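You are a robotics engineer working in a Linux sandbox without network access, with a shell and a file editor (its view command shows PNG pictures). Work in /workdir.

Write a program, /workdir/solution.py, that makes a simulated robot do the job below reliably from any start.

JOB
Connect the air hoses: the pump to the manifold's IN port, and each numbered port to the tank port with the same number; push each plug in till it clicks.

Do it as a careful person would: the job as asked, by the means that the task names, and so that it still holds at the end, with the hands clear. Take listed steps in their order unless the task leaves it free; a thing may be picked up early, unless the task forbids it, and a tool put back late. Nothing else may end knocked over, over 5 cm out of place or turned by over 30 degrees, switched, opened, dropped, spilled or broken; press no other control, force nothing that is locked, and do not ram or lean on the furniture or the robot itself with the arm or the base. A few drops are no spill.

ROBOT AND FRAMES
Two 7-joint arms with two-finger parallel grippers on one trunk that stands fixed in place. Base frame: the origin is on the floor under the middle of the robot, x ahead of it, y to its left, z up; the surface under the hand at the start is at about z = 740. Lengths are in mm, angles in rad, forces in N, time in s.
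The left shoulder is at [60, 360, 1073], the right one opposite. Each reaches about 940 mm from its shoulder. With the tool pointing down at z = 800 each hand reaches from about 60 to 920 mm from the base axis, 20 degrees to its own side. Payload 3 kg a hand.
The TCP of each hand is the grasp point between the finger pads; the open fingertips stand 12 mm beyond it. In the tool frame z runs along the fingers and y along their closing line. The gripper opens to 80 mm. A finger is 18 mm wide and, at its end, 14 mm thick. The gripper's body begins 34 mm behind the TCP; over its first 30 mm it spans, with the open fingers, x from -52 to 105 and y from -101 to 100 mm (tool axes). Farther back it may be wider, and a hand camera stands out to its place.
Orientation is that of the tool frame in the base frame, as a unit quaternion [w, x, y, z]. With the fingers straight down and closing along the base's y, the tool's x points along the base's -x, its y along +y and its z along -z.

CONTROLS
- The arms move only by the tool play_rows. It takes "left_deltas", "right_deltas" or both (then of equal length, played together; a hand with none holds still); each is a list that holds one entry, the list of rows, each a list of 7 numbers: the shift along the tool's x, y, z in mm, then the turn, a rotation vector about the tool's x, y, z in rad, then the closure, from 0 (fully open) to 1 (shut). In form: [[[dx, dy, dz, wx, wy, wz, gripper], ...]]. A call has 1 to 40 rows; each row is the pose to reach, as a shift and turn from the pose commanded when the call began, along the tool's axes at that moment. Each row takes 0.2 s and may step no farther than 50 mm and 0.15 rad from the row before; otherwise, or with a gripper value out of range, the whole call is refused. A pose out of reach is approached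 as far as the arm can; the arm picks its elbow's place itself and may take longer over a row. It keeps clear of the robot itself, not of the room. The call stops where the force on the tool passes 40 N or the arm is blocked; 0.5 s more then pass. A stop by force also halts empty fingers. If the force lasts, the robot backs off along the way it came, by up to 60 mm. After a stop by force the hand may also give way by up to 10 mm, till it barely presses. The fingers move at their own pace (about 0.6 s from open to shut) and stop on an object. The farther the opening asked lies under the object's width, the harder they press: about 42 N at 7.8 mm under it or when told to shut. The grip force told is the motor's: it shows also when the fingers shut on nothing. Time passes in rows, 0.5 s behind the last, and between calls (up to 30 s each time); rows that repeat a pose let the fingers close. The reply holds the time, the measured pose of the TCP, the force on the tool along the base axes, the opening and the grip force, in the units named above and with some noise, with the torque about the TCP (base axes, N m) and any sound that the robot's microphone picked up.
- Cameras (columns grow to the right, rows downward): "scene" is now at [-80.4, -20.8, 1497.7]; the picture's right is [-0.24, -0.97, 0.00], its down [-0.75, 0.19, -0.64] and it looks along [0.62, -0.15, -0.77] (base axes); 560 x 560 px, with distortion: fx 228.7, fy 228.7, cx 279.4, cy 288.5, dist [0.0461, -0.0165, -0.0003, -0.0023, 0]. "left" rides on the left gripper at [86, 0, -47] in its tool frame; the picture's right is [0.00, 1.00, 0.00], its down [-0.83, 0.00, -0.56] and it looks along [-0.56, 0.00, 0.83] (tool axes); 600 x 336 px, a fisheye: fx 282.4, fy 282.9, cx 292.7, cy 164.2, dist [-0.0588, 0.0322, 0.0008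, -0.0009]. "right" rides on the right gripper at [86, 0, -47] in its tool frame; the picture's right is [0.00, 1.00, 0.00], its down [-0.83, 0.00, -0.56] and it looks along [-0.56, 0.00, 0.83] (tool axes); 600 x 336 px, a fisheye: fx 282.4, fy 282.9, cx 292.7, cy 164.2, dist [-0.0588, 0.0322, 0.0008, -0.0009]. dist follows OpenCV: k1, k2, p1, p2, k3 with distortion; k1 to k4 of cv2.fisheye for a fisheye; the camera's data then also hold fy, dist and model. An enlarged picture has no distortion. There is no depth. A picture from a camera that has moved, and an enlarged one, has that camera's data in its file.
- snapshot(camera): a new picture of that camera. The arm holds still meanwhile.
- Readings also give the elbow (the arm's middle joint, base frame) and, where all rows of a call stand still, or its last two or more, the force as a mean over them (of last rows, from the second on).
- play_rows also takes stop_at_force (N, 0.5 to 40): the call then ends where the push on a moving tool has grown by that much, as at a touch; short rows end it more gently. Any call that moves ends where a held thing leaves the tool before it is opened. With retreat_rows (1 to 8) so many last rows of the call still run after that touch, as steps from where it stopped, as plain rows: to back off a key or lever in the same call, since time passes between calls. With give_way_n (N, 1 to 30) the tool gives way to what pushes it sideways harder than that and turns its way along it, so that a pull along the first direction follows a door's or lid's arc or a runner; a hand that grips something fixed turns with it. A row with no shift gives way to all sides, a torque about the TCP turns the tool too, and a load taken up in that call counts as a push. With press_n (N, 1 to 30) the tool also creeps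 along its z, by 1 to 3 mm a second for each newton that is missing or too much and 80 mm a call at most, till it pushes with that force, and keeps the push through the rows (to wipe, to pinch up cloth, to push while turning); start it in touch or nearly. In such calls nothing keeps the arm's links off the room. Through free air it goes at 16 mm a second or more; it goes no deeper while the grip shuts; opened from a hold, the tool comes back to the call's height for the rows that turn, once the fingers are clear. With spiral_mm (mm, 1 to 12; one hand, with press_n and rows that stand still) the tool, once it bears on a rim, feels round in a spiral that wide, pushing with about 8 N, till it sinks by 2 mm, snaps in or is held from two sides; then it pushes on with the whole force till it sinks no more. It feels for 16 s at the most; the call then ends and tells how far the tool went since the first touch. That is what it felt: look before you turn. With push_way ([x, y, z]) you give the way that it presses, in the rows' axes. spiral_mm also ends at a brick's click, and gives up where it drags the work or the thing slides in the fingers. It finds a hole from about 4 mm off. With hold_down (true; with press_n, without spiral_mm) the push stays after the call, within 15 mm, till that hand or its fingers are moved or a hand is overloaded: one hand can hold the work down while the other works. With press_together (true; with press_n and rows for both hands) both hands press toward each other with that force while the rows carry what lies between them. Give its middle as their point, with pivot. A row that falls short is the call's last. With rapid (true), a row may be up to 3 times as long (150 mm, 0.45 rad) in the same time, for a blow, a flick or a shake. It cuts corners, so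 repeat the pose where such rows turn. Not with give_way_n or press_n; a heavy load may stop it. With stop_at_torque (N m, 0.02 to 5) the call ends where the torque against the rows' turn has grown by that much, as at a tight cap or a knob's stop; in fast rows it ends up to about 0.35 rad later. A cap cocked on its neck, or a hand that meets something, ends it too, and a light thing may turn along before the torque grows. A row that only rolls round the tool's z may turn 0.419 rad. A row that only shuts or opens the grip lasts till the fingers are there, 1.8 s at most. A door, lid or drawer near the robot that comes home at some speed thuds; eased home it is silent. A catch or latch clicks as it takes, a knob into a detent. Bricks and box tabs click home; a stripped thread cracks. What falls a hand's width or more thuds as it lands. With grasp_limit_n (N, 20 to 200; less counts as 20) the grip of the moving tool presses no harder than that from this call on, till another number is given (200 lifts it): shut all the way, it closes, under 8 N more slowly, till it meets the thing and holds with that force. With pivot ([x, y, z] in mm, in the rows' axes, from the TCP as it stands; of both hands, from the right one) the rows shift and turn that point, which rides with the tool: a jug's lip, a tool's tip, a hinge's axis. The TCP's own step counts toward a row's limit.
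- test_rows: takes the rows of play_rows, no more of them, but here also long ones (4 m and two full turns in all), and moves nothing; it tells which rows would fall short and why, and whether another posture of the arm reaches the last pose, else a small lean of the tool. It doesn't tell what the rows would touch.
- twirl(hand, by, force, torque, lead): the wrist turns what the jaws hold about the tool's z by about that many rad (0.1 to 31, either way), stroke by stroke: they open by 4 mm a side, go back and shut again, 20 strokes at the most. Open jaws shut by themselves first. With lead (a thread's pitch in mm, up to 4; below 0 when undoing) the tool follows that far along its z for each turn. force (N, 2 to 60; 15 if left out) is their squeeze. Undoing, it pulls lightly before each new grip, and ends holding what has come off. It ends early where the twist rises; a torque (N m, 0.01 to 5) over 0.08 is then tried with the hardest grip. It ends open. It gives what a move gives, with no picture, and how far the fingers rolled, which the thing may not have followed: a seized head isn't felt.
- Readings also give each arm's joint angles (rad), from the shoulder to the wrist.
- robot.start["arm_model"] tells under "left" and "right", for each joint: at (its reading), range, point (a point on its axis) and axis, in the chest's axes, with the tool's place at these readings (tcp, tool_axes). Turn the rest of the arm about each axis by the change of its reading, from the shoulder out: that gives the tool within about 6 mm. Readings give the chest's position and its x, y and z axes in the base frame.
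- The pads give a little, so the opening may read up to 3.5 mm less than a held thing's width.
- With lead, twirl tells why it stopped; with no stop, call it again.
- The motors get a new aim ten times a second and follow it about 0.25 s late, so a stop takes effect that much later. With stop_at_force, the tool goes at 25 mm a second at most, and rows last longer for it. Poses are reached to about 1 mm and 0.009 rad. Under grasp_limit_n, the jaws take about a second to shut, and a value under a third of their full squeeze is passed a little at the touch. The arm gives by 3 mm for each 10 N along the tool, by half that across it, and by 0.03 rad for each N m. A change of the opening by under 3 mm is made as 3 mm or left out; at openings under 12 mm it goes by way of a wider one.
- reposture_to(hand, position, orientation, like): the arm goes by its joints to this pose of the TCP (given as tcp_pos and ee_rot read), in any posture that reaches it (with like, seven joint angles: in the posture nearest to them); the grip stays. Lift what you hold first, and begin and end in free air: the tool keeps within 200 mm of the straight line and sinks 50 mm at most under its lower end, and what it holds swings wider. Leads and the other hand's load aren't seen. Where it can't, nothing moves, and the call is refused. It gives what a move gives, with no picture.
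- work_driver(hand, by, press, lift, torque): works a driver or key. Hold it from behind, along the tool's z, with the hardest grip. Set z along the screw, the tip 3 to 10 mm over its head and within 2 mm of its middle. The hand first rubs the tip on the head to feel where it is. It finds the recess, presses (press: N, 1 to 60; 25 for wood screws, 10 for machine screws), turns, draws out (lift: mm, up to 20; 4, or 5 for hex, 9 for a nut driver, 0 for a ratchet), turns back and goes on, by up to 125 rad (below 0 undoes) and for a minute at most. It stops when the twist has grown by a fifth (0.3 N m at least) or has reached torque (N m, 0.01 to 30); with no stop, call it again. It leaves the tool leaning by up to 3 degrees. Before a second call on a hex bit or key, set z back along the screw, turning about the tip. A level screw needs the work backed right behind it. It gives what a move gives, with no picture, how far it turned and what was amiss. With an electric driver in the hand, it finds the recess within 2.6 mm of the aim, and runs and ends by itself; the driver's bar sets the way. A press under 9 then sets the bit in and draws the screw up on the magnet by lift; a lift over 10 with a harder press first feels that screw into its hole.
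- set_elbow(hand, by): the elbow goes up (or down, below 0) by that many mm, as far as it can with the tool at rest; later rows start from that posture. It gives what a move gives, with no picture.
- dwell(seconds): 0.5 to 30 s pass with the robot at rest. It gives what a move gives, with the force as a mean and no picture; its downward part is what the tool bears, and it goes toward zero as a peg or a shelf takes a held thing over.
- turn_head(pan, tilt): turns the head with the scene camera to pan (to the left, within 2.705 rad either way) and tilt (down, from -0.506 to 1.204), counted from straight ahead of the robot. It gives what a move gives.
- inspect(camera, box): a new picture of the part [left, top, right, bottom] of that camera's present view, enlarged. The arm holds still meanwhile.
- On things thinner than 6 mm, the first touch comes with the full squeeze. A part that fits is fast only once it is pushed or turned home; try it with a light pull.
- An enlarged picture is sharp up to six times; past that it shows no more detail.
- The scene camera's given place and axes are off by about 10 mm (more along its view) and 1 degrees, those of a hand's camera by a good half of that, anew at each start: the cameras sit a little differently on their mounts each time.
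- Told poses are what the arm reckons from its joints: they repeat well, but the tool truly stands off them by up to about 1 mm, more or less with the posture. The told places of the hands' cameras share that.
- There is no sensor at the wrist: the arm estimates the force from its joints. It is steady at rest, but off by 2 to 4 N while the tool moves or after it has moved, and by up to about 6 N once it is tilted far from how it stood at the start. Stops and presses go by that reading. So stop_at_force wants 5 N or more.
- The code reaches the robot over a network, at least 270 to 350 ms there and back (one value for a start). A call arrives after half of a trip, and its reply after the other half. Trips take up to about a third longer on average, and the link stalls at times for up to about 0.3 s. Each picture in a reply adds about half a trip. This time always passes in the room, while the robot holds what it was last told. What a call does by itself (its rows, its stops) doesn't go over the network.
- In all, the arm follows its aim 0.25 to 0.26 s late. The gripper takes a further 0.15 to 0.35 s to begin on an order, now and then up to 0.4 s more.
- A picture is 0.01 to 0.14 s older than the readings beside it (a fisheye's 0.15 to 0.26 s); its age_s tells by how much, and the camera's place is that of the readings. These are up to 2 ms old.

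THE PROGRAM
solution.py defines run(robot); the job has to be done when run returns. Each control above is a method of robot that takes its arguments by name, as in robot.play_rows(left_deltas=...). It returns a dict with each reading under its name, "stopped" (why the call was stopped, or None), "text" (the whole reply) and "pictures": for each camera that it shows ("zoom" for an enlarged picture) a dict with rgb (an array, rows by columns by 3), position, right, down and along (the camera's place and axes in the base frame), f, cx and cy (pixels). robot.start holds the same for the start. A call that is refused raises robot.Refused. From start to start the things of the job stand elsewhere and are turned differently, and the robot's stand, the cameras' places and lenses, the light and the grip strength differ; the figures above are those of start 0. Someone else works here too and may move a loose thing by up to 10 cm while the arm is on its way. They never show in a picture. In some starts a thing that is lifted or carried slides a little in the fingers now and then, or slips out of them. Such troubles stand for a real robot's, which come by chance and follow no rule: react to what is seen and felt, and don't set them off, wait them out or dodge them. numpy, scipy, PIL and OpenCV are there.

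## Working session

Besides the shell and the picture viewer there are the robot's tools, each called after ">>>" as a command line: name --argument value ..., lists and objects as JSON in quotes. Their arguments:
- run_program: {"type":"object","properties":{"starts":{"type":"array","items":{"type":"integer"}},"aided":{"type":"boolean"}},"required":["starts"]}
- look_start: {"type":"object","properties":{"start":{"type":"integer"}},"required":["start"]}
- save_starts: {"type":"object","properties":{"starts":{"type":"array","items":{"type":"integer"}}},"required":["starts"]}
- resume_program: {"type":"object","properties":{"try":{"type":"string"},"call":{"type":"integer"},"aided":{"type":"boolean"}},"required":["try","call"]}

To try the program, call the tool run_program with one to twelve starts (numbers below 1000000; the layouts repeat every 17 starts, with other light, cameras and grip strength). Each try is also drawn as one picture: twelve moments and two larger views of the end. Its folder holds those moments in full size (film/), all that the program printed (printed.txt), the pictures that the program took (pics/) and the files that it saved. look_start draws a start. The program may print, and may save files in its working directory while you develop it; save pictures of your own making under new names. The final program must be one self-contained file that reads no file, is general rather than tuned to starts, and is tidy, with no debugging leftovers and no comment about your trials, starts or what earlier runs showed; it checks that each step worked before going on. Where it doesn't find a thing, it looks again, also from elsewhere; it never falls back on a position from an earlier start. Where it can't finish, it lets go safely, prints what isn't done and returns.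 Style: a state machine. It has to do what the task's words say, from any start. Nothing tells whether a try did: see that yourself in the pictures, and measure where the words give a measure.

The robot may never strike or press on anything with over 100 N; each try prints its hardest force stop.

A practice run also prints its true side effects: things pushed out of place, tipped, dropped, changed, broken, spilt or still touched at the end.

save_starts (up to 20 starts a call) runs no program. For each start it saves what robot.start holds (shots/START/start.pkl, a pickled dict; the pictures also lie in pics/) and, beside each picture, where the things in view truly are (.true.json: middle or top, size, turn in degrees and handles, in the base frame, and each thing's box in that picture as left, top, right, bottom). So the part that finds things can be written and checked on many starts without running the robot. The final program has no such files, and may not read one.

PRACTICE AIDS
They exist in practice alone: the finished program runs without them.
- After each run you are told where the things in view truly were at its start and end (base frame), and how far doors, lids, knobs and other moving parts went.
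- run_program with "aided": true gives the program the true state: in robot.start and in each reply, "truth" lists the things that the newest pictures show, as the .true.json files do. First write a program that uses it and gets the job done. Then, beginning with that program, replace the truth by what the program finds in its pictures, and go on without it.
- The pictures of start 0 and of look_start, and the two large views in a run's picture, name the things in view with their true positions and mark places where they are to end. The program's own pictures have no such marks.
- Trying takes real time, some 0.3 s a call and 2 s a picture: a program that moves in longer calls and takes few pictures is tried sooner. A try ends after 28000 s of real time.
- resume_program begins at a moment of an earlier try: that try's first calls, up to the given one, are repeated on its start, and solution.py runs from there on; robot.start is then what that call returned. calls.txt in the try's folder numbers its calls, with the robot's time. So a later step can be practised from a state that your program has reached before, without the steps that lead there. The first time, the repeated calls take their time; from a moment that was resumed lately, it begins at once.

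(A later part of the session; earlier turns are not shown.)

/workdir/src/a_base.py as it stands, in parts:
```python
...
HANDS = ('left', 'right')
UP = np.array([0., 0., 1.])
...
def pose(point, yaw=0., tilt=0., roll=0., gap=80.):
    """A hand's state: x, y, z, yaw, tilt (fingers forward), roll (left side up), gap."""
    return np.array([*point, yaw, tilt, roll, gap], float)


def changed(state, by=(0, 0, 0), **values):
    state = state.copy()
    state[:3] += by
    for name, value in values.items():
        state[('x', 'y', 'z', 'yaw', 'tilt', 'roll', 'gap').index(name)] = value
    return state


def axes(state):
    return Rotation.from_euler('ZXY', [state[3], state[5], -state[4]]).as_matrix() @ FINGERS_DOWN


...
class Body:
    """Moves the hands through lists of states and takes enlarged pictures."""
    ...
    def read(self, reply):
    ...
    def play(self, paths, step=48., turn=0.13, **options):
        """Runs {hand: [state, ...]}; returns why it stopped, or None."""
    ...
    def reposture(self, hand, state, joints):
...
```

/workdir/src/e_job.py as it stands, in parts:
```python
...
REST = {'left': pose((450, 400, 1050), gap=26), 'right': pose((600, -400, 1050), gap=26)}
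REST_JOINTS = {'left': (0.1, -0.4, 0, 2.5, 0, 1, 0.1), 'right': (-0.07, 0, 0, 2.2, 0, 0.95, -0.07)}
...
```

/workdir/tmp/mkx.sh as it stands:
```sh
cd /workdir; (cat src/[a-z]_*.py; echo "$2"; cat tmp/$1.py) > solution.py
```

>>> run_program --starts '[3,7,0]' --aided true

```text
start 3: the program ran to its end; ended at 46 s after 29 calls; force stops 0; side effects: none; picture: runs/028_start3/film.png
truly, at the start (base frame, mm): green air hose middle [680.0, -131.0, 748.0]; hose plug middle [688.0, 138.0, 751.0], turned -166.0 degrees; hose plug middle [672.0, -400.0, 752.0], turned -34.0 degrees; green air hose middle [639.0, -230.0, 748.0]; hose plug middle [647.0, 39.0, 751.0], turned -166.0 degrees; hose plug middle [631.0, -499.0, 752.0], turned -34.0 degrees; green air hose middle [604.0, -129.0, 748.0]; hose plug middle [612.0, 140.0, 751.0], turned -166.0 degrees; hose plug middle [596.0, -398.0, 751.0], turned -11.0 degrees; green air hose middle [563.0, -228.0, 748.0]; hose plug middle [571.0, 42.0, 751.0], turned -158.0 degrees; hose plug middle [555.0, -497.0, 751.0], turned -11.0 degrees; green air hose middle [528.0, -127.0, 748.0]; hose plug middle [536.0, 143.0, 751.0], turned -157.0 degrees; hose plug middle [520.0, -396.0, 751.0], turned -11.0 degrees; green and red twin tank middle [781.0, 91.0, 822.0], turned -92.0 degrees
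truly, at the end (base frame, mm): green air hose middle [680.0, -131.0, 748.0]; hose plug middle [688.0, 138.0, 751.0], turned -166.0 degrees; hose plug middle [672.0, -400.0, 752.0], turned -34.0 degrees; green air hose middle [639.0, -230.0, 748.0]; hose plug middle [647.0, 39.0, 751.0], turned -166.0 degrees; hose plug middle [631.0, -499.0, 752.0], turned -34.0 degrees; green air hose middle [604.0, -129.0, 748.0]; hose plug middle [612.0, 140.0, 751.0], turned -166.0 degrees; hose plug middle [596.0, -398.0, 751.0], turned -11.0 degrees; green air hose middle [563.0, -228.0, 748.0]; hose plug middle [571.0, 42.0, 751.0], turned -158.0 degrees; hose plug middle [555.0, -497.0, 751.0], turned -11.0 degrees; green air hose middle [528.0, -127.0, 748.0]; hose plug middle [536.0, 143.0, 751.0], turned -157.0 degrees; hose plug middle [520.0, -396.0, 751.0], turned -11.0 degrees; blue and yellow twin tank middle [765.0, -459.0, 822.0], turned -92.0 degrees
free plug not written
not done

start 7: the program ran to its end; ended at 45 s after 29 calls; force stops 0; side effects: none; picture: runs/028_start7/film.png
truly, at the start (base frame, mm): green air hose middle [690.0, -127.0, 748.0]; hose plug middle [695.0, 142.0, 751.0], turned -165.0 degrees; hose plug middle [684.0, -396.0, 752.0], turned -34.0 degrees; green air hose middle [650.0, -226.0, 748.0]; hose plug middle [655.0, 43.0, 751.0], turned -165.0 degrees; hose plug middle [644.0, -495.0, 752.0], turned -34.0 degrees; green air hose middle [614.0, -125.0, 748.0]; hose plug middle [619.0, 144.0, 751.0], turned -165.0 degrees; hose plug middle [608.0, -395.0, 751.0], turned -10.0 degrees; green air hose middle [574.0, -225.0, 748.0]; hose plug middle [579.0, 45.0, 751.0], turned -158.0 degrees;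 hose plug middle [568.0, -494.0, 751.0], turned -11.0 degrees; green air hose middle [538.0, -124.0, 748.0]; hose plug middle [543.0, 145.0, 751.0], turned -156.0 degrees; hose plug middle [532.0, -393.0, 751.0], turned -11.0 degrees; green and red twin tank middle [789.0, 96.0, 822.0], turned -91.0 degrees
truly, at the end (base frame, mm): green air hose middle [690.0, -127.0, 748.0]; hose plug middle [695.0, 142.0, 751.0], turned -165.0 degrees; hose plug middle [684.0, -396.0, 752.0], turned -34.0 degrees; green air hose middle [650.0, -226.0, 748.0]; hose plug middle [655.0, 43.0, 751.0], turned -165.0 degrees; hose plug middle [644.0, -495.0, 752.0], turned -34.0 degrees; green air hose middle [614.0, -125.0, 748.0]; hose plug middle [619.0, 144.0, 751.0], turned -165.0 degrees; hose plug middle [608.0, -395.0, 751.0], turned -10.0 degrees; green air hose middle [574.0, -225.0, 748.0]; hose plug middle [579.0, 45.0, 751.0], turned -158.0 degrees; hose plug middle [568.0, -494.0, 751.0], turned -11.0 degrees; green air hose middle [538.0, -124.0, 748.0]; hose plug middle [543.0, 145.0, 751.0], turned -156.0 degrees; hose plug middle [532.0, -393.0, 751.0], turned -11.0 degrees; blue and yellow twin tank middle [778.0, -454.0, 822.0], turned -91.0 degrees
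free plug not written
not done

start 0: the program ran to its end; ended at 46 s after 29 calls; force stops 0; side effects: none; picture: runs/028_start0/film.png
truly, at the start (base frame, mm): green air hose middle [687.0, -126.0, 748.0]; hose plug middle [685.0, 144.0, 751.0], turned -164.0 degrees; hose plug middle [688.0, -395.0, 752.0], turned -32.0 degrees; green air hose middle [649.0, -226.0, 748.0]; hose plug middle [648.0, 44.0, 751.0], turned -164.0 degrees; hose plug middle [651.0, -495.0, 752.0], turned -32.0 degrees; green air hose middle [611.0, -126.0, 748.0]; hose plug middle [609.0, 143.0, 751.0], turned -164.0 degrees; hose plug middle [612.0, -395.0, 751.0], turned -9.0 degrees; green air hose middle [573.0, -226.0, 748.0]; hose plug middle [572.0, 43.0, 751.0], turned -156.0 degrees; hose plug middle [575.0, -496.0, 751.0], turned -9.0 degrees; green air hose middle [535.0, -126.0, 748.0]; hose plug middle [533.0, 143.0, 751.0], turned -155.0 degrees; hose plug middle [536.0, -396.0, 751.0], turned -9.0 degrees; blue and yellow twin tank middle [784.0, -450.0, 822.0], turned -90.0 degrees
truly, at the end (base frame, mm): green air hose middle [687.0, -126.0, 748.0]; hose plug middle [685.0, 144.0, 751.0], turned -164.0 degrees; hose plug middle [688.0, -395.0, 752.0], turned -32.0 degrees; green air hose middle [649.0, -226.0, 748.0]; hose plug middle [648.0, 44.0, 751.0], turned -164.0 degrees; hose plug middle [651.0, -495.0, 752.0], turned -32.0 degrees; green air hose middle [611.0, -126.0, 748.0]; hose plug middle [609.0, 143.0, 751.0], turned -164.0 degrees; hose plug middle [612.0, -395.0, 751.0], turned -9.0 degrees; green air hose middle [573.0, -226.0, 748.0]; hose plug middle [572.0, 43.0, 751.0], turned -156.0 degrees; hose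 plug middle [575.0, -496.0, 751.0], turned -9.0 degrees; green air hose middle [535.0, -126.0, 748.0]; hose plug middle [533.0, 143.0, 751.0], turned -155.0 degrees; hose plug middle [536.0, -396.0, 751.0], turned -9.0 degrees; blue and yellow twin tank middle [784.0, -450.0, 822.0], turned -90.0 degrees
free plug not written
not done
```

```bash
cd /workdir; grep -h "^PLAN" runs/027_start7/solution.py; bash tmp/mkx.sh x5 "PLAN=lambda h,m,p,tr,tl:[(h[2][0],m[0],(6,0.7,0.25,32)),(h[3][0],tr[0],(6,0.7,0.25,32)),(h[4][0],tr[1],(6,0.5,0.12,16))]"; sed -i 's/^    def recover(self):\n        return self.release if/XX/' solution.py; grep -n "free_plug" solution.py | head
```

```text
961:            return self.free_plug
984:    def free_plug(self):
1088:        for name in ('survey','spread','pick','sight_port','push','release','free_plug','recover','find_devices'):
```

>>> run_program --starts '[3,7,0]' --aided true

```text
start 3: the program ran to its end; ended at 448 s after 143 calls; force stops 0; side effects: none; picture: runs/029_start3/film.png
truly, at the start (base frame, mm): green air hose middle [680.0, -131.0, 748.0]; hose plug middle [688.0, 138.0, 751.0], turned -166.0 degrees; hose plug middle [672.0, -400.0, 752.0], turned -34.0 degrees; green air hose middle [639.0, -230.0, 748.0]; hose plug middle [647.0, 39.0, 751.0], turned -166.0 degrees; hose plug middle [631.0, -499.0, 752.0], turned -34.0 degrees; green air hose middle [604.0, -129.0, 748.0]; hose plug middle [612.0, 140.0, 751.0], turned -166.0 degrees; hose plug middle [596.0, -398.0, 751.0], turned -11.0 degrees; green air hose middle [563.0, -228.0, 748.0]; hose plug middle [571.0, 42.0, 751.0], turned -158.0 degrees; hose plug middle [555.0, -497.0, 751.0], turned -11.0 degrees; green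 air hose middle [528.0, -127.0, 748.0]; hose plug middle [536.0, 143.0, 751.0], turned -157.0 degrees; hose plug middle [520.0, -396.0, 751.0], turned -11.0 degrees; green and red twin tank middle [781.0, 91.0, 822.0], turned -92.0 degrees
truly, at the end (base frame, mm): green air hose middle [680.0, -131.0, 748.0]; hose plug middle [689.0, 138.0, 752.0], turned -10.0 degrees; hose plug middle [673.0, -400.0, 751.0], turned -48.0 degrees; green air hose middle [639.0, -230.0, 748.0]; hose plug middle [648.0, 39.0, 752.0], turned -5.0 degrees; hose plug middle [633.0, -499.0, 751.0], turned -173.0 degrees; green air hose middle [603.0, -153.0, 755.0]; hose plug middle [616.0, 102.0, 752.0], turned 176.0 degrees; hose plug middle [721.0, -319.0, 786.0], turned 99.0 degrees; green air hose middle [588.0, -305.0, 755.0]; hose plug middle [563.0, -43.0, 752.0], turned 175.0 degrees; hose plug middle [715.0, -501.0, 786.0], turned 102.0 degrees; green air hose middle [579.0, -226.0, 758.0]; hose plug middle [535.0, 34.0, 752.0], turned 3.0 degrees; hose plug middle [718.0, -417.0, 786.0], turned -108.0 degrees; blue and yellow twin tank middle [775.0, -459.0, 822.0], turned -89.0 degrees
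push: no click
push: no click

start 7: the program ran to its end; ended at 426 s after 141 calls; force stops 0; side effects: none; picture: runs/029_start7/film.png
truly, at the start (base frame, mm): green air hose middle [690.0, -127.0, 748.0]; hose plug middle [695.0, 142.0, 751.0], turned -165.0 degrees; hose plug middle [684.0, -396.0, 752.0], turned -34.0 degrees; green air hose middle [650.0, -226.0, 748.0]; hose plug middle [655.0, 43.0, 751.0], turned -165.0 degrees; hose plug middle [644.0, -495.0, 752.0], turned -34.0 degrees; green air hose middle [614.0, -125.0, 748.0]; hose plug middle [619.0, 144.0, 751.0], turned -165.0 degrees; hose plug middle [608.0, -395.0, 751.0], turned -10.0 degrees; green air hose middle [574.0, -225.0, 748.0]; hose plug middle [579.0, 45.0, 751.0], turned -158.0 degrees; hose plug middle [568.0, -494.0, 751.0], turned -11.0 degrees; green air hose middle [538.0, -124.0, 748.0]; hose plug middle [543.0, 145.0, 751.0], turned -156.0 degrees; hose plug middle [532.0, -393.0, 751.0], turned -11.0 degrees; green and red twin tank middle [789.0, 96.0, 822.0], turned -91.0 degrees
truly, at the end (base frame, mm): green air hose middle [690.0, -127.0, 748.0]; hose plug middle [696.0, 142.0, 752.0], turned -8.0 degrees; hose plug middle [685.0, -396.0, 751.0], turned -20.0 degrees; green air hose middle [650.0, -226.0, 748.0]; hose plug middle [656.0, 43.0, 751.0], turned -9.0 degrees; hose plug middle [645.0, -496.0, 751.0], turned -174.0 degrees; green air hose middle [612.0, -148.0, 755.0]; hose plug middle [622.0, 108.0, 752.0], turned -5.0 degrees; hose plug middle [731.0, -314.0, 786.0], turned 123.0 degrees; green air hose middle [600.0, -301.0, 756.0]; hose plug middle [572.0, -39.0, 752.0], turned 175.0 degrees; hose plug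 middle [729.0, -497.0, 786.0], turned 95.0 degrees; green air hose middle [590.0, -226.0, 757.0]; hose plug middle [545.0, 35.0, 752.0], turned 4.0 degrees; hose plug middle [729.0, -414.0, 786.0], turned 117.0 degrees; blue and yellow twin tank middle [788.0, -455.0, 822.0], turned -88.0 degrees
push: no click

start 0: the program ran to its end; ended at 447 s after 147 calls; force stops 0; side effects: none; picture: runs/029_start0/film.png
truly, at the start (base frame, mm): green air hose middle [687.0, -126.0, 748.0]; hose plug middle [685.0, 144.0, 751.0], turned -164.0 degrees; hose plug middle [688.0, -395.0, 752.0], turned -32.0 degrees; green air hose middle [649.0, -226.0, 748.0]; hose plug middle [648.0, 44.0, 751.0], turned -164.0 degrees; hose plug middle [651.0, -495.0, 752.0], turned -32.0 degrees; green air hose middle [611.0, -126.0, 748.0]; hose plug middle [609.0, 143.0, 751.0], turned -164.0 degrees; hose plug middle [612.0, -395.0, 751.0], turned -9.0 degrees; green air hose middle [573.0, -226.0, 748.0]; hose plug middle [572.0, 43.0, 751.0], turned -156.0 degrees; hose plug middle [575.0, -496.0, 751.0], turned -9.0 degrees; green air hose middle [535.0, -126.0, 748.0]; hose plug middle [533.0, 143.0, 751.0], turned -155.0 degrees; hose plug middle [536.0, -396.0, 751.0], turned -9.0 degrees; blue and yellow twin tank middle [784.0, -450.0, 822.0], turned -90.0 degrees
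truly, at the end (base frame, mm): green air hose middle [687.0, -126.0, 748.0]; hose plug middle [686.0, 144.0, 751.0], turned -6.0 degrees; hose plug middle [689.0, -395.0, 751.0], turned -175.0 degrees; green air hose middle [649.0, -226.0, 748.0]; hose plug middle [649.0, 43.0, 752.0], turned -3.0 degrees; hose plug middle [652.0, -495.0, 751.0], turned -169.0 degrees; green air hose middle [610.0, -152.0, 755.0]; hose plug middle [613.0, 104.0, 752.0], turned -4.0 degrees; hose plug middle [735.0, -312.0, 786.0], turned 123.0 degrees; green air hose middle [601.0, -303.0, 755.0]; hose plug middle [566.0, -41.0, 752.0], turned 177.0 degrees; hose plug middle [735.0, -495.0, 786.0], turned 106.0 degrees; green air hose middle [589.0, -227.0, 758.0]; hose plug middle [537.0, 31.0, 752.0], turned -177.0 degrees; hose plug middle [734.0, -411.0, 786.0], turned 107.0 degrees; blue and yellow twin tank middle [793.0, -450.0, 822.0], turned -87.0 degrees
push: no click
```

```bash
cd /workdir; for s in 3 7 0; do echo "=== $s"; grep -v "^>>\|^hoses\|^mend" runs/029_start$s/log.txt | cut -c1-200 | head -75; done
```

```text
=== 3
ground plug true - model [-0.4 -0.9 -0.8] 90 11.5
port plug true - model [ 0.1 -0.2  0.2] 91 11.5
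seen [-0.1  0.1  0.1] held [ 1.4 -0.2 -0.5] 0.59 manifold -88.0
VAR (6, 0.7, 0.25, 32) [ 724.3 -318.7  787.1]
aligned plug true - model [0.1 0.6 0.6] 91 11.5
[0.37, 0.72, -0.42, 2.14, -0.61, -0.32, 0.8]
   6 [ 3.3 -0.2 -0.5] [-1.6 33.1  0.1] [-10.2   4.1   1.6] [[762.0, -231.0, -92.0]] [(708.0, -318.0, 787.0, 90)] 
   6.7 [ 6.  -0.2 -0.3] [-1.4 33.4 -0.2] [-5.8  2.5 -0.1] [[762.0, -231.0, -92.0]] [(709.0, -318.0, 786.0, 92)] 
   7.4 [ 6.3 -0.2 -0.3] [-1.5 33.   0.1] [-7.7  3.   0.6] [[762.0, -231.0, -92.0]] [(709.0, -318.0, 786.0, 91)] 
   8.1 [ 6.6 -0.4 -0.6] [-1.6 33.   0.1] [-5.8  0.9  0.4] [[763.0, -231.0, -91.0]] [(709.0, -318.0, 786.0, 91)] 
   8.8 [ 7.1 -0.4 -0.5] [-1.4 32.9 -0.2] [-9.5  2.7  1.6] [[763.0, -232.0, -91.0]] [(710.0, -318.0, 786.0, 91)] 
   9.5 [ 7.8 -0.4 -0.4] [-1.7 33.   0. ] [-10.    1.6   0.2] [[763.0, -232.0, -91.0]] [(711.0, -318.0, 786.0, 92)] 
   10.2 [ 8.6 -0.4 -0.3] [-1.6 33.1  0.1] [-11.3   3.2   1.3] [[763.0, -232.0, -91.0]] [(711.0, -318.0, 786.0, 92)] 
   10.9 [ 9.3 -0.5 -0.4] [-1.6 33.1 -0.1] [-10.    1.7   0.9] [[764.0, -232.0, -91.0]] [(712.0, -318.0, 786.0, 92)] 
   11.6 [ 9.8 -0.8 -0.3] [-1.5 32.9 -0.3] [-9.6  2.   0.4] [[764.0, -232.0, -91.0]] [(713.0, -319.0, 786.0, 92)] 
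   12.3 [10.7 -0.7 -0.4] [-1.6 33.1 -0.1] [-9.8  2.4  1.8] [[765.0, -232.0, -91.0]] [(713.0, -319.0, 786.0, 92)] 
   13.0 [11.4 -1.  -0.4] [-1.7 32.9  0. ] [-10.9   2.6   0.6] [[765.0, -232.0, -91.0]] [(714.0, -319.0, 786.0, 92)] 
   13.7 [12.1 -1.  -0.4] [-1.7 32.9 -0.1] [-10.1   1.9  -0.5] [[765.0, -232.0, -91.0]] [(715.0, -319.0, 786.0, 92)] 
   14.4 [12.7 -1.2 -0.3] [-1.6 33.2 -0.1] [-7.3  2.5  0.1] [[766.0, -232.0, -90.0]] [(716.0, -319.0, 786.0, 92)] 
   15.1 [13.6 -1.1 -0.3] [-1.6 33.   0.1] [-6.9  2.5  0. ] [[766.0, -232.0, -90.0]] [(716.0, -319.0, 786.0, 92)] 
   15.8 [14.3 -0.9 -0.2] [-1.5 33.   0.1] [-8.   2.  -0.3] [[766.0, -232.0, -90.0]] [(717.0, -319.0, 786.0, 92)] 
   16.5 [15.2 -1.2 -0.1] [-1.4 33.2 -0. ] [-6.3  2.   0.8] [[767.0, -232.0, -90.0]] [(718.0, -319.0, 786.0, 92)] 
!! Trouble('no click') [ 708.3 -318.9  796.4   -0.     0.6   -0.    11.5] [-6.3  2.   0.8]
ground plug true - model [ 0.1 -0.5 -1.4] 90 11.5
port plug true - model [ 0.8  0.  -1. ] 90 11.5
seen [ 1.1  0.  -0. ] held [ 1.4 -0.6 -1.2] 0.67 right tank -42.0
VAR (6, 0.7, 0.25, 32) [ 720.3 -499.6  787. ]
aligned plug true - model [-0.6  0.5  0.3] 90 11.5
[-0.19, 0.74, -0.24, 1.97, -1.18, -0.35, 0.96]
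   6 [ 3.5 -0.3 -0.1] [-1.7 33.1 -0.2] [-11.1   3.    1.4] [[767.0, -459.0, -92.0]] [(703.0, -499.0, 787.0, 90)] 
   6.7 [ 5.4 -0.4 -1. ] [-1.6 33.1 -0. ] [-9.1  2.3 -1.5] [[767.0, -459.0, -91.0]] [(705.0, -499.0, 787.0, 91)] 
   7.4 [ 6.2 -0.7 -0.3] [-1.9 33.4  0.1] [-9.4  0.3  0.5] [[767.0, -459.0, -91.0]] [(706.0, -499.0, 787.0, 91)] 
   8.1 [ 7.  -0.6 -0.4] [-1.7 33.   0. ] [-8.4  0.4 -0.9] [[768.0, -459.0, -91.0]] [(706.0, -499.0, 787.0, 91)] 
   8.8 [ 7.3 -0.5 -0.8] [-1.5 33.  -0.2] [-8.9  0.2 -0.7] [[768.0, -459.0, -91.0]] [(707.0, -499.0, 786.0, 92)] 
   9.5 [ 8.1 -0.6 -2.1] [-1.9 32.9 -0. ] [-6.1  1.8 -0.3] [[768.0, -458.0, -91.0]] [(707.0, -499.0, 786.0, 94)] 
   10.2 [ 8.9 -1.3 -0.6] [-2.  33.2 -0.1] [-10.5   0.7  -0.7] [[769.0, -459.0, -91.0]] [(708.0, -500.0, 786.0, 92)] 
   10.9 [ 9.4 -1.5 -1.9] [-1.8 32.9 -0.3] [-7.9  0.9 -2.3] [[769.0, -459.0, -91.0]] [(709.0, -500.0, 785.0, 95)] 
   11.6 [10.3 -1.8 -1.7] [-1.5 32.9 -0.3] [-6.9 -0.7 -1. ] [[769.0, -459.0, -90.0]] [(709.0, -500.0, 786.0, 95)] 
   12.3 [10.6 -1.7 -0.6] [-1.4 33.  -0. ] [-8.7 -0.8  0. ] [[770.0, -459.0, -90.0]] [(710.0, -500.0, 786.0, 93)] 
   13.0 [11.3 -1.7 -1.6] [-1.8 33.  -0.2] [-7.5 -0.6 -1.7] [[770.0, -459.0, -90.0]] [(710.0, -500.0, 785.0, 95)] 
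   13.7 [11.8 -2.  -1.8] [-1.7 32.9 -0.1] [-5.3 -1.  -1.9] [[771.0, -459.0, -90.0]] [(711.0, -501.0, 785.0, 95)] 
   14.4 [12.5 -2.2 -1.7] [-2.  32.7 -0.1] [-6.6  0.4 -2.2] [[771.0, -459.0, -89.0]] [(711.0, -501.0, 785.0, 95)] 
   15.1 [12.8 -2.3 -2.2] [-1.5 32.9 -0.3] [-6.6  1.1 -0.5] [[771.0, -459.0, -89.0]] [(712.0, -501.0, 785.0, 97)] 
   15.8 [13.8 -2.6 -1.7] [-1.9 32.6 -0.4] [-8.5  0.4 -1.2] [[772.0, -459.0, -89.0]] [(712.0, -501.0, 785.0, 97)] 
   16.5 [14.5 -3.1 -1.6] [-1.8 32.9 -0.5] [-7.6 -0.3 -2.1] [[772.0, -459.0, -89.0]] [(713.0, -501.0, 785.0, 97)] 
   17.2 [15.  -3.1 -1.7] [-1.7 33.  -0.5] [-9.1  0.2 -1.6] [[773.0, -459.0, -88.0]] [(713.0, -501.0, 785.0, 97)] 
!! Trouble('no click') [ 703.9 -501.1  795.7   -0.     0.6   -0.    11.3] [-9.1  0.2 -1.6]
ground plug true - model [ 0.4 -0.8 -0.7] 90 11.5
port plug true - model [ 0.7 -0.1 -0.6] 93 11.3
seen [ 5.4 -3.7 -0.1] held [ 0.5 -0.7 -1.3] 0.47 right tank 42.0
VAR (6, 0.5, 0.12, 16) [ 728.  -419.4  786.8]
aligned plug true - model [0.2 0.6 1.2] 93 11.3
[0.06, 0.72, -0.32, 2.07, -0.9, -0.34, 0.86]
   6 [2.  0.5 0. ] [-1.7 32.9 -0.1] [-13.9   2.8   1.6] [[773.0, -459.0, -88.0]] [(710.0, -418.0, 787.0, 90)] 
   6.5 [ 3.5  0.8 -0.8] [-1.6 32.8 -0.1] [-10.5   3.2  -0.3] [[773.0, -459.0, -89.0]] [(712.0, -417.0, 787.0, 91)] 
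   7.0 [ 4.1  1.2 -0.7] [-1.4 33.  -0.2] [-11.    4.8  -0.1] [[773.0, -459.0, -89.0]] [(712.0, -417.0, 786.0, 92)] 
   7.5 [ 4.7  1.6 -0.6] [-1.3 33.   0. ] [-11.1   4.3  -0.3] [[774.0, -459.0, -89.0]] [(713.0, -417.0, 786.0, 92)] 
   8.0 [ 5.1  1.5 -0.6] [-1.5 32.9 -0.3] [-10.9   4.2  -1.6] [[774.0, -459.0, -89.0]] [(713.0, -417.0, 786.0, 92)] 
   8.5 [ 5.8  1.3 -0.6] [-1.3 33.  -0.2] [-10.3   6.1  -1.5] [[774.0, -459.0, -89.0]] [(714.0, -417.0, 786.0, 92)] 
   9.0 [ 6.5  1.3 -0.8] [-1.5 33.1 -0.2] [-11.7   5.6   1. ] [[774.0, -459.0, -89.0]] [(715.0, -417.0, 786.0, 92)] 
   9.5 [ 7.1  1.5 -0.9] [-1.5 32.9  0.1] [-8.6  3.7 -0.9] [[774.0, -459.0, -89.0]] [(715.0, -417.0, 786.0, 92)] 
   10.0 [ 7.6  1.5 -1. ] [-1.4 33.1 -0. ] [-9.2  3.8 -1.2] [[775.0, -459.0, -89.0]] [(716.0, -417.0, 786.0, 93)] 
   10.5 [ 8.   1.5 -0.9] [-1.3 33.1 -0.2] [-9.3  2.5 -2.3] [[775.0, -459.0, -89.0]] [(716.0, -417.0, 786.0, 93)] 
   11.0 [ 8.5  1.5 -0.8] [-1.3 32.9  0. ] [-9.3  5.3  0.3] [[775.0, -459.0, -89.0]] [(717.0, -417.0, 786.0, 93)] 
   11.5 [ 9.2  1.4 -0.8] [-1.5 32.9 -0.3] [-8.5  4.3 -0.1] [[775.0, -459.0, -89.0]] [(717.0, -417.0, 786.0, 93)] 
   12.0 [ 9.7  1.3 -0.7] [-1.3 33.1  0. ] [-8.8  4.9  0.2] [[775.0, -459.0, -89.0]] [(718.0, -417.0, 786.0, 93)] heard: snap
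=== 7
ground plug true - model [-1.1 -0.4 -1.2] 90 11.9
port plug true - model [-0.7 -0.4 -0.3] 90 11.9
seen [-0.2 -0.1 -0.2] held [ 1.  -0.2 -1.1] 0.73 manifold -88.0
VAR (6, 0.7, 0.25, 32) [ 736.3 -314.3  786.8]
aligned plug true - model [-1.1  0.4  0.2] 90 11.9
[0.33, 0.73, -0.37, 2.1, -0.62, -0.29, 0.79]
   6 [ 3.2 -0.  -0.2] [-1.2 33.1 -0. ] [-11.7  -0.5   0. ] [[773.0, -227.0, -91.0]] [(719.0, -314.0, 787.0, 90)] 
   6.7 [ 5.4 -0.4 -0.5] [-0.8 32.9  0.1] [-6.8  1.9  1.3] [[773.0, -227.0, -91.0]] [(721.0, -314.0, 787.0, 90)] 
   7.4 [ 6.1 -0.4 -0.4] [-1.1 33.  -0. ] [-5.5  0.3 -0.5] [[773.0, -227.0, -91.0]] [(721.0, -314.0, 787.0, 90)] 
   8.1 [ 7.  -0.4 -0.2] [-1.  33.4 -0.3] [-5.7 -0.2 -0.3] [[774.0, -227.0, -91.0]] [(722.0, -314.0, 787.0, 90)] 
   8.8 [ 7.6 -0.7 -0.4] [-1.1 33.  -0. ] [-8.2  0.6 -0.8] [[774.0, -227.0, -91.0]] [(723.0, -314.0, 787.0, 90)] 
   9.5 [ 8.1 -0.6 -0.2] [-1.3 33.2  0. ] [-5.7 -0.1  0.9] [[774.0, -227.0, -91.0]] [(724.0, -314.0, 787.0, 90)] 
   10.2 [ 8.9 -0.8 -0.3] [-1.2 33.2 -0.1] [-4.7  0.2 -2.3] [[775.0, -227.0, -91.0]] [(724.0, -314.0, 787.0, 90)] 
   10.9 [ 9.9 -0.8 -0.3] [-1.3 33.2  0. ] [-6.3 -0.7 -0.8] [[775.0, -227.0, -90.0]] [(725.0, -314.0, 787.0, 90)] 
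   11.6 [10.6 -1.  -0.5] [-1.3 33.1 -0.3] [-6.6 -0.4 -0.3] [[775.0, -227.0, -90.0]] [(726.0, -314.0, 787.0, 90)] 
   12.3 [11.1 -0.8 -0.2] [-1.3 33.1  0.1] [-6.4  1.1 -2.3] [[775.0, -227.0, -90.0]] [(726.0, -314.0, 787.0, 90)] 
   13.0 [12.1 -0.7 -0.4] [-1.3 33.   0.1] [-5.2 -2.4 -0.8] [[776.0, -227.0, -90.0]] [(727.0, -314.0, 787.0, 90)] 
   13.7 [12.9 -0.7 -0.4] [-1.2 33.2 -0. ] [-6.7 -0.5 -0.9] [[776.0, -227.0, -90.0]] [(728.0, -314.0, 787.0, 90)] 
   14.4 [13.4 -1.  -0.3] [-1.4 33.1 -0.2] [-6.1  1.5 -0.4] [[776.0, -227.0, -90.0]] [(729.0, -314.0, 787.0, 90)] heard: snap
ground plug true - model [-1.  -0.3 -1.4] 90 11.9
port plug true - model [ 0.3  0.3 -1. ] 90 11.9
seen [ 0.3 -0.  -0.3] held [ 1.  -0.  -1.5] 0.72 right tank -42.0
VAR (6, 0.7, 0.25, 32) [ 733.4 -495.1  786.7]
aligned plug true - model [-0.7  0.2  0.3] 90 11.9
[-0.32, 0.75, -0.08, 1.92, -1.22, -0.26, 0.93]
   6 [ 3.  -0.2 -0.2] [-1.2 33.  -0. ] [-8.8  0.3  1.3] [[779.0, -454.0, -91.0]] [(716.0, -495.0, 787.0, 89)] 
   6.7 [ 4.5 -0.2 -1.8] [-1.1 33.  -0.1] [-3.6 -1.1 -4. ] [[779.0, -454.0, -91.0]] [(717.0, -495.0, 786.0, 92)] 
   7.4 [ 5.3 -0.4 -1.5] [-1.1 33.1 -0. ] [-8.3 -0.7 -2.5] [[779.0, -454.0, -91.0]] [(718.0, -495.0, 786.0, 92)] 
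   8.1 [ 6.5 -0.8 -1.4] [-1.1 32.8  0.2] [-8.8 -0.5 -2.2] [[780.0, -454.0, -90.0]] [(719.0, -495.0, 787.0, 91)] 
   8.8 [ 7.2 -1.1 -1.3] [-1.3 33.   0. ] [-5.9 -3.3 -1.4] [[780.0, -454.0, -90.0]] [(720.0, -496.0, 787.0, 91)] 
   9.5 [ 7.6 -1.  -1.3] [-1.1 33.  -0. ] [-7.4  0.  -2.5] [[780.0, -454.0, -90.0]] [(720.0, -496.0, 787.0, 91)] 
   10.2 [ 8.6 -1.5 -1.6] [-1.2 33.   0.1] [-5.3 -2.4 -2.9] [[781.0, -455.0, -90.0]] [(721.0, -496.0, 786.0, 92)] 
   10.9 [ 9.1 -1.6 -2.5] [-1.2 33.  -0.1] [-4.6 -3.4 -4.4] [[781.0, -455.0, -89.0]] [(721.0, -496.0, 786.0, 93)] 
   11.6 [ 9.9 -1.9 -1.4] [-1.3 33.  -0.3] [-2.2  0.2 -5.8] [[782.0, -455.0, -89.0]] [(722.0, -496.0, 787.0, 91)] 
   12.3 [10.4 -2.  -1.8] [-1.2 33.  -0.4] [-5.8 -1.4 -4. ] [[782.0, -455.0, -89.0]] [(723.0, -497.0, 786.0, 92)] 
   13.0 [10.9 -2.3 -2.1] [-1.5 32.7 -0.2] [-5.3 -0.4 -3.2] [[782.0, -455.0, -89.0]] [(723.0, -497.0, 786.0, 92)] 
   13.7 [11.9 -2.4 -2. ] [-1.1 32.6 -0. ] [-7.5 -1.6 -0.8] [[783.0, -455.0, -88.0]] [(724.0, -497.0, 786.0, 92)] 
   14.4 [12.5 -2.9 -1.7] [-1.2 32.9 -0. ] [-5.8 -5.  -6.6] [[783.0, -455.0, -88.0]] [(724.0, -497.0, 786.0, 92)] 
   15.1 [13.  -2.9 -1.9] [-1.3 32.7 -0.2] [-8.5 -4.4 -4.4] [[784.0, -455.0, -88.0]] [(725.0, -497.0, 786.0, 92)] 
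   15.8 [13.6 -2.6 -1.9] [-1.3 32.6  0. ] [-5.6 -2.6 -1.7] [[784.0, -455.0, -88.0]] [(725.0, -497.0, 786.0, 92)] 
   16.5 [14.2 -2.9 -1.6] [-1.3 33.  -0.2] [-6.6 -2.7 -3.7] [[785.0, -455.0, -88.0]] [(726.0, -498.0, 786.0, 92)] 
   17.2 [15.2 -3.2 -1.9] [-1.4 32.9 -0.2] [-6.  -4.1 -5.2] [[785.0, -454.0, -87.0]] [(727.0, -498.0, 786.0, 92)] 
!! Trouble('no click') [ 718.  -497.5  795.3   -0.     0.6   -0.    11.9] [-6.  -4.1 -5.2]
ground plug true - model [-0.9 -0.4 -0.8] 90 11.9
port plug true - model [-0.4 -0.1 -1.8] 90 11.9
seen [ 5.7 -4.4 -0.2] held [ 3.2 -0.1 -1.9] 0.56 right tank 42.0
VAR (6, 0.5, 0.12, 16) [ 740.7 -415.5  786.5]
aligned plug true - model [-1.3 -0.1  0.4] 90 11.9
[-0.03, 0.72, -0.21, 2.05, -0.8, -0.29, 0.72]
   6 [2.4 0.6 0.1] [-1.1 32.9 -0. ] [-13.    1.7   1.4] [[785.0, -454.0, -87.0]] [(722.0, -414.0, 787.0, 89)] 
   6.5 [ 3.5  0.5 -1.3] [-0.9 32.6  0. ] [-10.2   1.3  -0.4] [[785.0, -454.0, -87.0]] [(723.0, -414.0, 786.0, 92)] 
   7.0 [ 4.2  0.4 -1.2] [-0.9 32.7 -0.1] [-9.5  1.9 -1.1] [[785.0, -454.0, -87.0]] [(723.0, -414.0, 786.0, 92)] 
   7.5 [ 4.8  0.5 -1.1] [-0.9 33.1 -0.2] [-9.8  2.9 -0.1] [[786.0, -454.0, -87.0]] [(724.0, -414.0, 786.0, 92)] 
   8.0 [ 5.1  0.7 -1.3] [-0.6 32.9 -0.1] [-9.9  2.8 -0.8] [[786.0, -454.0, -88.0]] [(724.0, -414.0, 786.0, 92)] 
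   8.5 [ 5.6  0.6 -1.5] [-1.1 32.9  0.1] [-8.2  2.5 -1.7] [[786.0, -454.0, -88.0]] [(724.0, -414.0, 786.0, 93)] 
   9.0 [ 6.4  0.5 -1.7] [-1.  33.  -0.1] [-10.    4.9  -0.6] [[786.0, -454.0, -88.0]] [(725.0, -414.0, 786.0, 93)] 
   9.5 [ 6.9  0.5 -1.6] [-1.  32.8 -0.2] [-10.4   2.9  -1.2] [[787.0, -454.0, -88.0]] [(725.0, -414.0, 786.0, 93)] 
   10.0 [ 7.5  0.7 -1.8] [-0.8 32.9  0. ] [-8.4  1.6 -1.9] [[787.0, -454.0, -88.0]] [(726.0, -414.0, 786.0, 93)] 
   10.5 [ 8.1  0.8 -1.8] [-0.6 33.  -0.1] [-8.9  1.6 -1.3] [[787.0, -454.0, -88.0]] [(726.0, -414.0, 786.0, 93)] 
   11.0 [ 8.4  0.9 -1.5] [-1.1 32.8 -0. ] [-10.6   2.5  -1.6] [[787.0, -454.0, -88.0]] [(727.0, -414.0, 786.0, 93)] 
   11.5 [ 8.9  1.  -1.5] [-0.8 32.6 -0.2] [-6.8  4.6 -0.5] [[787.0, -455.0, -88.0]] [(727.0, -414.0, 786.0, 93)] 
   12.0 [ 9.4  1.  -1.2] [-0.7 32.8 -0.3] [-6.6  3.5 -1. ] [[787.0, -455.0, -88.0]] [(728.0, -414.0, 786.0, 93)] 
   12.5 [ 9.9  1.1 -1.2] [-0.6 32.9 -0.2] [-9.9  3.3  0.2] [[787.0, -455.0, -88.0]] [(728.0, -414.0, 786.0, 94)] 
   13.0 [10.4  0.6 -1.2] [-1.1 33.  -0. ] [-9.4  2.  -0.3] [[788.0, -455.0, -88.0]] [(729.0, -414.0, 786.0, 94)] 
   13.5 [10.8  0.7 -1.1] [-0.9 32.9 -0.2] [-8.9  2.9 -0.2] [[788.0, -455.0, -88.0]] [(729.0, -414.0, 786.0, 94)] heard: snap
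=== 0
ground plug true - model [-0.1 -0.7 -0.9] 90 11.4
port plug true - model [ 0.6 -0.3 -0.6] 90 11.4
seen [0.  0.2 0.2] held [ 0.4 -0.3 -0.2] 0.62 manifold -88.0
VAR (6, 0.7, 0.25, 32) [ 736.9 -311.1  787.2]
aligned plug true - model [ 0.3 -0.3 -0.7] 90 11.4
[0.27, 0.71, -0.28, 2.12, -0.48, -0.28, 0.6]
   6 [3.  0.3 0.7] [ 0.4 33.2  0. ] [-8.   0.3  1. ] [[772.0, -223.0, -90.0]] [(720.0, -311.0, 787.0, 89)] 
   6.7 [ 4.6 -0.1  0.4] [ 0.5 33.1  0.1] [-6.4 -0.2  0.1] [[773.0, -223.0, -90.0]] [(722.0, -311.0, 787.0, 89)] 
   7.4 [5.2 0.  0.3] [ 0.6 32.9 -0.1] [-5.7  0.5  0.6] [[773.0, -223.0, -89.0]] [(723.0, -312.0, 787.0, 89)] 
   8.1 [ 5.9 -0.3  0. ] [ 0.2 33.  -0.1] [-4.9  2.2 -0.7] [[773.0, -223.0, -89.0]] [(723.0, -311.0, 787.0, 90)] 
   8.8 [ 6.6 -0.1  0.4] [ 0.6 33.2  0.2] [-5.8 -0.9 -0.5] [[773.0, -223.0, -89.0]] [(724.0, -312.0, 787.0, 90)] 
   9.5 [ 7.4 -0.3  0.3] [ 0.3 33.2  0. ] [-6.1  0.5 -0.9] [[774.0, -223.0, -89.0]] [(725.0, -312.0, 787.0, 90)] 
   10.2 [ 8.3 -0.3 -0.1] [ 0.4 33.1  0. ] [-6.7  2.1 -0.6] [[774.0, -223.0, -89.0]] [(726.0, -312.0, 787.0, 90)] 
   10.9 [ 8.8 -0.7 -0.1] [ 0.5 32.8  0.1] [-5.8  1.  -2.8] [[775.0, -223.0, -89.0]] [(726.0, -312.0, 787.0, 90)] 
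   11.6 [ 9.6 -0.5 -0.2] [ 0.4 32.7 -0.1] [-5.8  0.5 -2.1] [[775.0, -223.0, -89.0]] [(727.0, -312.0, 787.0, 90)] 
   12.3 [10.4 -0.7 -0.2] [ 0.2 33.2 -0.1] [-2.4  1.5 -2.9] [[775.0, -223.0, -89.0]] [(728.0, -312.0, 787.0, 91)] 
   13.0 [11.2 -0.6 -0.1] [ 0.3 33.1 -0.1] [-6.2 -0.2 -1.6] [[776.0, -223.0, -89.0]] [(729.0, -312.0, 787.0, 91)] 
   13.7 [11.9 -0.6 -0.2] [ 0.4 32.9  0. ] [-2.6 -0.3 -2.5] [[776.0, -223.0, -89.0]] [(729.0, -312.0, 787.0, 91)] 
   14.4 [12.6 -0.7 -0.1] [ 0.2 32.9 -0.1] [-3.2  0.1 -3. ] [[776.0, -223.0, -89.0]] [(730.0, -312.0, 787.0, 91)] 
   15.1 [13.7 -0.9 -0. ] [ 0.4 32.9 -0.3] [-3.6 -0.1 -3.7] [[776.0, -223.0, -88.0]] [(731.0, -312.0, 787.0, 91)] 
   15.8 [14.4 -0.7 -0.1] [ 0.2 32.9 -0.3] [-2.4  0.  -3. ] [[777.0, -223.0, -88.0]] [(732.0, -312.0, 787.0, 91)] heard: snap
ground plug true - model [ 0.1 -2.5 -0.2] 90 11.4
port plug true - model [ 2.4 -0.8 -0.8] 90 11.4
seen [1.1 0.7 0.3] held [ 1.8 -0.  -0.5] 0.54 right tank -42.0
VAR (6, 0.7, 0.25, 32) [ 739.2 -491.9  787.3]
aligned plug true - model [ 0.7 -0.9 -0.5] 90 11.4
[-0.42, 0.77, 0.03, 1.9, -1.29, -0.21, 0.93]
   6 [ 3.4  0.4 -0.6] [ 0.5 33.   0.2] [-7.9  2.2  0.5] [[785.0, -450.0, -90.0]] [(723.0, -492.0, 787.0, 90)] 
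   6.7 [ 4.9 -0.1 -2.6] [ 0.3 32.9  0. ] [-4.6  0.1 -2.8] [[785.0, -450.0, -89.0]] [(725.0, -493.0, 786.0, 94)] 
   7.4 [ 6.  -0.5 -2.6] [ 0.4 32.8 -0.1] [-1.4 -1.3 -6.2] [[786.0, -450.0, -89.0]] [(726.0, -493.0, 786.0, 94)] 
   8.1 [ 6.7 -1.  -2.2] [ 0.4 33.   0. ] [-2.7 -0.1 -5.2] [[786.0, -451.0, -88.0]] [(727.0, -493.0, 786.0, 94)] 
   8.8 [ 7.1 -0.9 -2.5] [ 0.5 33.   0.1] [-3.8  0.  -5.6] [[786.0, -450.0, -88.0]] [(727.0, -494.0, 785.0, 95)] 
   9.5 [ 7.8 -1.1 -2.7] [ 0.1 32.9 -0. ] [-4.5 -1.9 -4.6] [[787.0, -450.0, -88.0]] [(728.0, -493.0, 785.0, 96)] 
   10.2 [ 8.8 -1.3 -2. ] [ 0.2 32.9  0.2] [-2.4 -1.  -5.1] [[787.0, -451.0, -88.0]] [(729.0, -494.0, 786.0, 94)] 
   10.9 [ 9.2 -1.4 -2.5] [ 0.2 32.9 -0.4] [-4.  -1.4 -3.2] [[788.0, -451.0, -88.0]] [(729.0, -494.0, 785.0, 95)] 
   11.6 [ 9.8 -1.4 -2.2] [ 0.3 32.9  0. ] [-5.4  2.  -4.7] [[788.0, -451.0, -88.0]] [(729.0, -494.0, 785.0, 95)] 
   12.3 [10.7 -2.1 -2.4] [ 0.  32.6  0.1] [-5.  -2.7 -4.4] [[788.0, -451.0, -87.0]] [(730.0, -494.0, 785.0, 95)] 
   13.0 [11.2 -2.  -2.4] [ 0.4 32.8  0. ] [-4.6 -1.4 -2.5] [[789.0, -450.0, -87.0]] [(730.0, -494.0, 785.0, 96)] 
   13.7 [11.6 -2.2 -2.6] [ 0.2 32.8 -0.3] [-4.7  1.1 -2.3] [[789.0, -450.0, -87.0]] [(731.0, -494.0, 785.0, 97)] 
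   14.4 [12.2 -2.2 -2.7] [ 0.3 32.9 -0.3] [-3.4 -1.2 -2.7] [[789.0, -450.0, -87.0]] [(731.0, -495.0, 785.0, 97)] 
   15.1 [12.8 -2.3 -2.3] [ 0.1 32.7 -0.1] [-5.9 -2.5 -3.8] [[790.0, -450.0, -87.0]] [(732.0, -495.0, 785.0, 97)] 
   15.8 [13.5 -2.6 -2.5] [ 0.2 32.9 -0.3] [-2.  -1.1 -3. ] [[790.0, -451.0, -87.0]] [(732.0, -495.0, 785.0, 97)] 
   16.5 [14.1 -2.6 -2.5] [ 0.3 32.7 -0.3] [-7.5  0.4 -2.3] [[790.0, -450.0, -87.0]] [(733.0, -495.0, 785.0, 97)] 
   17.2 [14.9 -2.8 -2.5] [ 0.2 32.5 -0.3] [-6.3 -2.4 -3.1] [[791.0, -451.0, -86.0]] [(733.0, -495.0, 785.0, 97)] 
!! Trouble('no click') [ 722.6 -494.7  794.5    0.     0.6   -0.    11.4] [-6.3 -2.4 -3.1]
ground plug true - model [ 0.  -0.9 -1.1] 90 11.4
port plug true - model [ 0.6 -0.7 -0.8] 93 11.2
seen [ 5.7 -4.6 -0.5] held [ 2.8 -0.9 -1.8] 0.56 right tank 42.0
VAR (6, 0.5, 0.12, 16) [ 744.3 -412.5  786.8]
aligned plug true - model [-1.2  0.8  0.7] 93 11.2
[-0.06, 0.72, -0.17, 2.03, -0.84, -0.28, 0.72]
   6 [ 3.   0.5 -0. ] [ 0.3 32.9 -0.1] [-9.3  0.4 -0.1] [[791.0, -450.0, -86.0]] [(726.0, -412.0, 787.0, 90)] 
   6.5 [ 4.2  0.8 -0.7] [ 0.6 32.9  0.1] [-5.9  1.8 -2.3] [[791.0, -450.0, -86.0]] [(727.0, -411.0, 787.0, 91)] 
   7.0 [ 4.6  0.8 -0.7] [ 0.7 33.1 -0.2] [-4.6  2.9 -3.9] [[791.0, -450.0, -86.0]] [(728.0, -411.0, 787.0, 91)] 
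   7.5 [ 4.8  0.8 -0.7] [ 0.4 32.8 -0.1] [-8.7  2.6 -3.2] [[791.0, -450.0, -86.0]] [(728.0, -411.0, 787.0, 91)] 
   8.0 [ 5.4  0.9 -0.8] [ 0.6 32.9  0.1] [-7.9  2.5 -2.7] [[792.0, -450.0, -86.0]] [(729.0, -411.0, 786.0, 92)] 
   8.5 [ 6.   0.8 -1. ] [ 0.8 33.  -0.1] [-8.2  2.7 -1. ] [[792.0, -450.0, -86.0]] [(729.0, -411.0, 786.0, 92)] 
   9.0 [ 6.5  0.9 -0.7] [ 0.4 32.7  0. ] [-6.5  2.7 -1.4] [[792.0, -450.0, -87.0]] [(730.0, -411.0, 786.0, 92)] 
   9.5 [ 6.9  1.  -0.6] [ 0.7 33.1 -0.1] [-7.9  3.8 -2. ] [[792.0, -450.0, -87.0]] [(730.0, -411.0, 786.0, 92)] 
   10.0 [ 7.5  0.9 -0.8] [ 0.4 32.9  0. ] [-6.   2.2 -1.4] [[792.0, -450.0, -87.0]] [(731.0, -411.0, 786.0, 92)] 
   10.5 [ 8.   0.7 -0.8] [ 0.3 32.9  0. ] [-4.3  1.6 -1.5] [[793.0, -450.0, -87.0]] [(731.0, -411.0, 786.0, 92)] 
   11.0 [ 8.7  0.9 -0.7] [ 0.2 33.1 -0.1] [-4.5  2.  -1.6] [[793.0, -450.0, -87.0]] [(732.0, -411.0, 786.0, 92)] 
   11.5 [ 9.2  0.9 -0.7] [ 0.7 33.1 -0.2] [-4.9  2.3 -2.8] [[793.0, -450.0, -87.0]] [(732.0, -411.0, 786.0, 92)] 
   12.0 [ 9.6  0.9 -0.9] [ 0.3 33.  -0.1] [-10.    2.3  -2. ] [[793.0, -450.0, -87.0]] [(733.0, -411.0, 786.0, 92)] 
   12.5 [10.1  1.  -1.2] [ 0.8 32.8  0.1] [-6.4  2.1 -2.5] [[793.0, -450.0, -87.0]] [(733.0, -411.0, 786.0, 92)] 
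   13.0 [10.6  1.1 -1.1] [ 0.4 33.   0. ] [-6.4  1.2 -1.9] [[793.0, -450.0, -87.0]] [(734.0, -411.0, 786.0, 93)] 
   13.5 [11.1  0.9 -1.1] [ 0.8 32.8  0.1] [-5.   2.8 -1.9] [[793.0, -450.0, -87.0]] [(734.0, -411.0, 786.0, 93)] heard: snap
```

```bash
cd /workdir; sed -n '1,3p;38,50p;66,92p' runs/029_start0/calls.txt | cut -c1-150
cat > tmp/x6.py <<'E'

def run(robot):
    b=Body(robot); f=open('log.txt','w')
    def say(*a): print(*a,file=f,flush=True)
    b.play({h:[REST[h]] for h in HANDS})
    nose=(np.array([30.5,0,-10.])@axes(pose((0,0,0),0,0.58)))
    def at(p,roll):
        s=pose(p,0,0.58,roll,gap=20); return changed(s,-axes(s)@nose)
    def test(p,amp,rows,lean=0):
        b.play({'right':[at(p,lean)]*2}); say(' amp',amp,rows,lean,np.array(b.reply['right_joint angles']).round(2).tolist(),b.reply['right_elbow'])
        sw=2/np.pi*np.arcsin(np.sin(2*np.pi*np.arange(1,2*rows+1)/rows))
        out=[]
        for part in (sw[:rows],sw[:rows//4],sw[rows//4:rows//2],sw[rows//2:3*rows//4],sw[3*rows//4:]):
            b.play({'right':[at(p,lean+amp*s) for s in part]},turn=0.149)
            n=b.now['right']; out+=[n[:3]+axes(n)@nose-p,b.force['right']]
        say('     ',*out[::2]); say('    F',*out[1::2],np.array(b.reply['right_joint angles']).round(2).tolist())
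    for y in (-492,-408,-300):
        p=np.array([690.,y,800.]); say('y',y)
        b.play({'right':[changed(at(p,0),60*UP)]})
        test(p,0.12,8)
        test(p,0.12,8,0.2); test(p,0.12,8,-0.2)
        b.play({'right':[at(p,0)]})
        r=robot.set_elbow(hand='right',by=-100); b.read(r); say('elbow down',r['text'][:150].replace('\n',' '))
        test(p,0.12,8); test(p,0.2,12)
        b.play({'right':[changed(at(p,0),60*UP),REST['right']]})
        b.reposture('right',REST['right'],REST_JOINTS['right'])
E
bash tmp/mkx.sh x6 ""
```

```text
1 3.0 s play_rows
2 4.5 s turn_head
3 4.8 s snapshot
38 62.3 s play_rows
39 64.1 s play_rows
40 64.4 s inspect
41 69.2 s play_rows
42 70.2 s play_rows
43 70.5 s inspect
44 71.0 s inspect
45 73.1 s play_rows
46 74.3 s play_rows
47 75.5 s play_rows
48 76.8 s play_rows
49 77.1 s inspect
50 77.5 s inspect
66 184.1 s play_rows
67 187.0 s play_rows
68 187.3 s test_rows
69 191.5 s play_rows
70 192.5 s play_rows
71 192.8 s inspect
72 196.3 s play_rows
73 197.5 s play_rows
74 198.7 s play_rows
75 201.6 s play_rows
76 203.4 s play_rows
77 203.7 s inspect
78 208.3 s play_rows
79 209.3 s play_rows
80 209.6 s inspect
81 210.1 s inspect
82 212.2 s play_rows
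83 213.4 s play_rows
84 214.7 s play_rows
85 215.9 s play_rows
86 216.2 s inspect
87 216.7 s inspect
88 219.9 s play_rows
89 227.1 s play_rows
90 234.3 s play_rows
91 241.5 s play_rows
92 248.7 s play_rows
```

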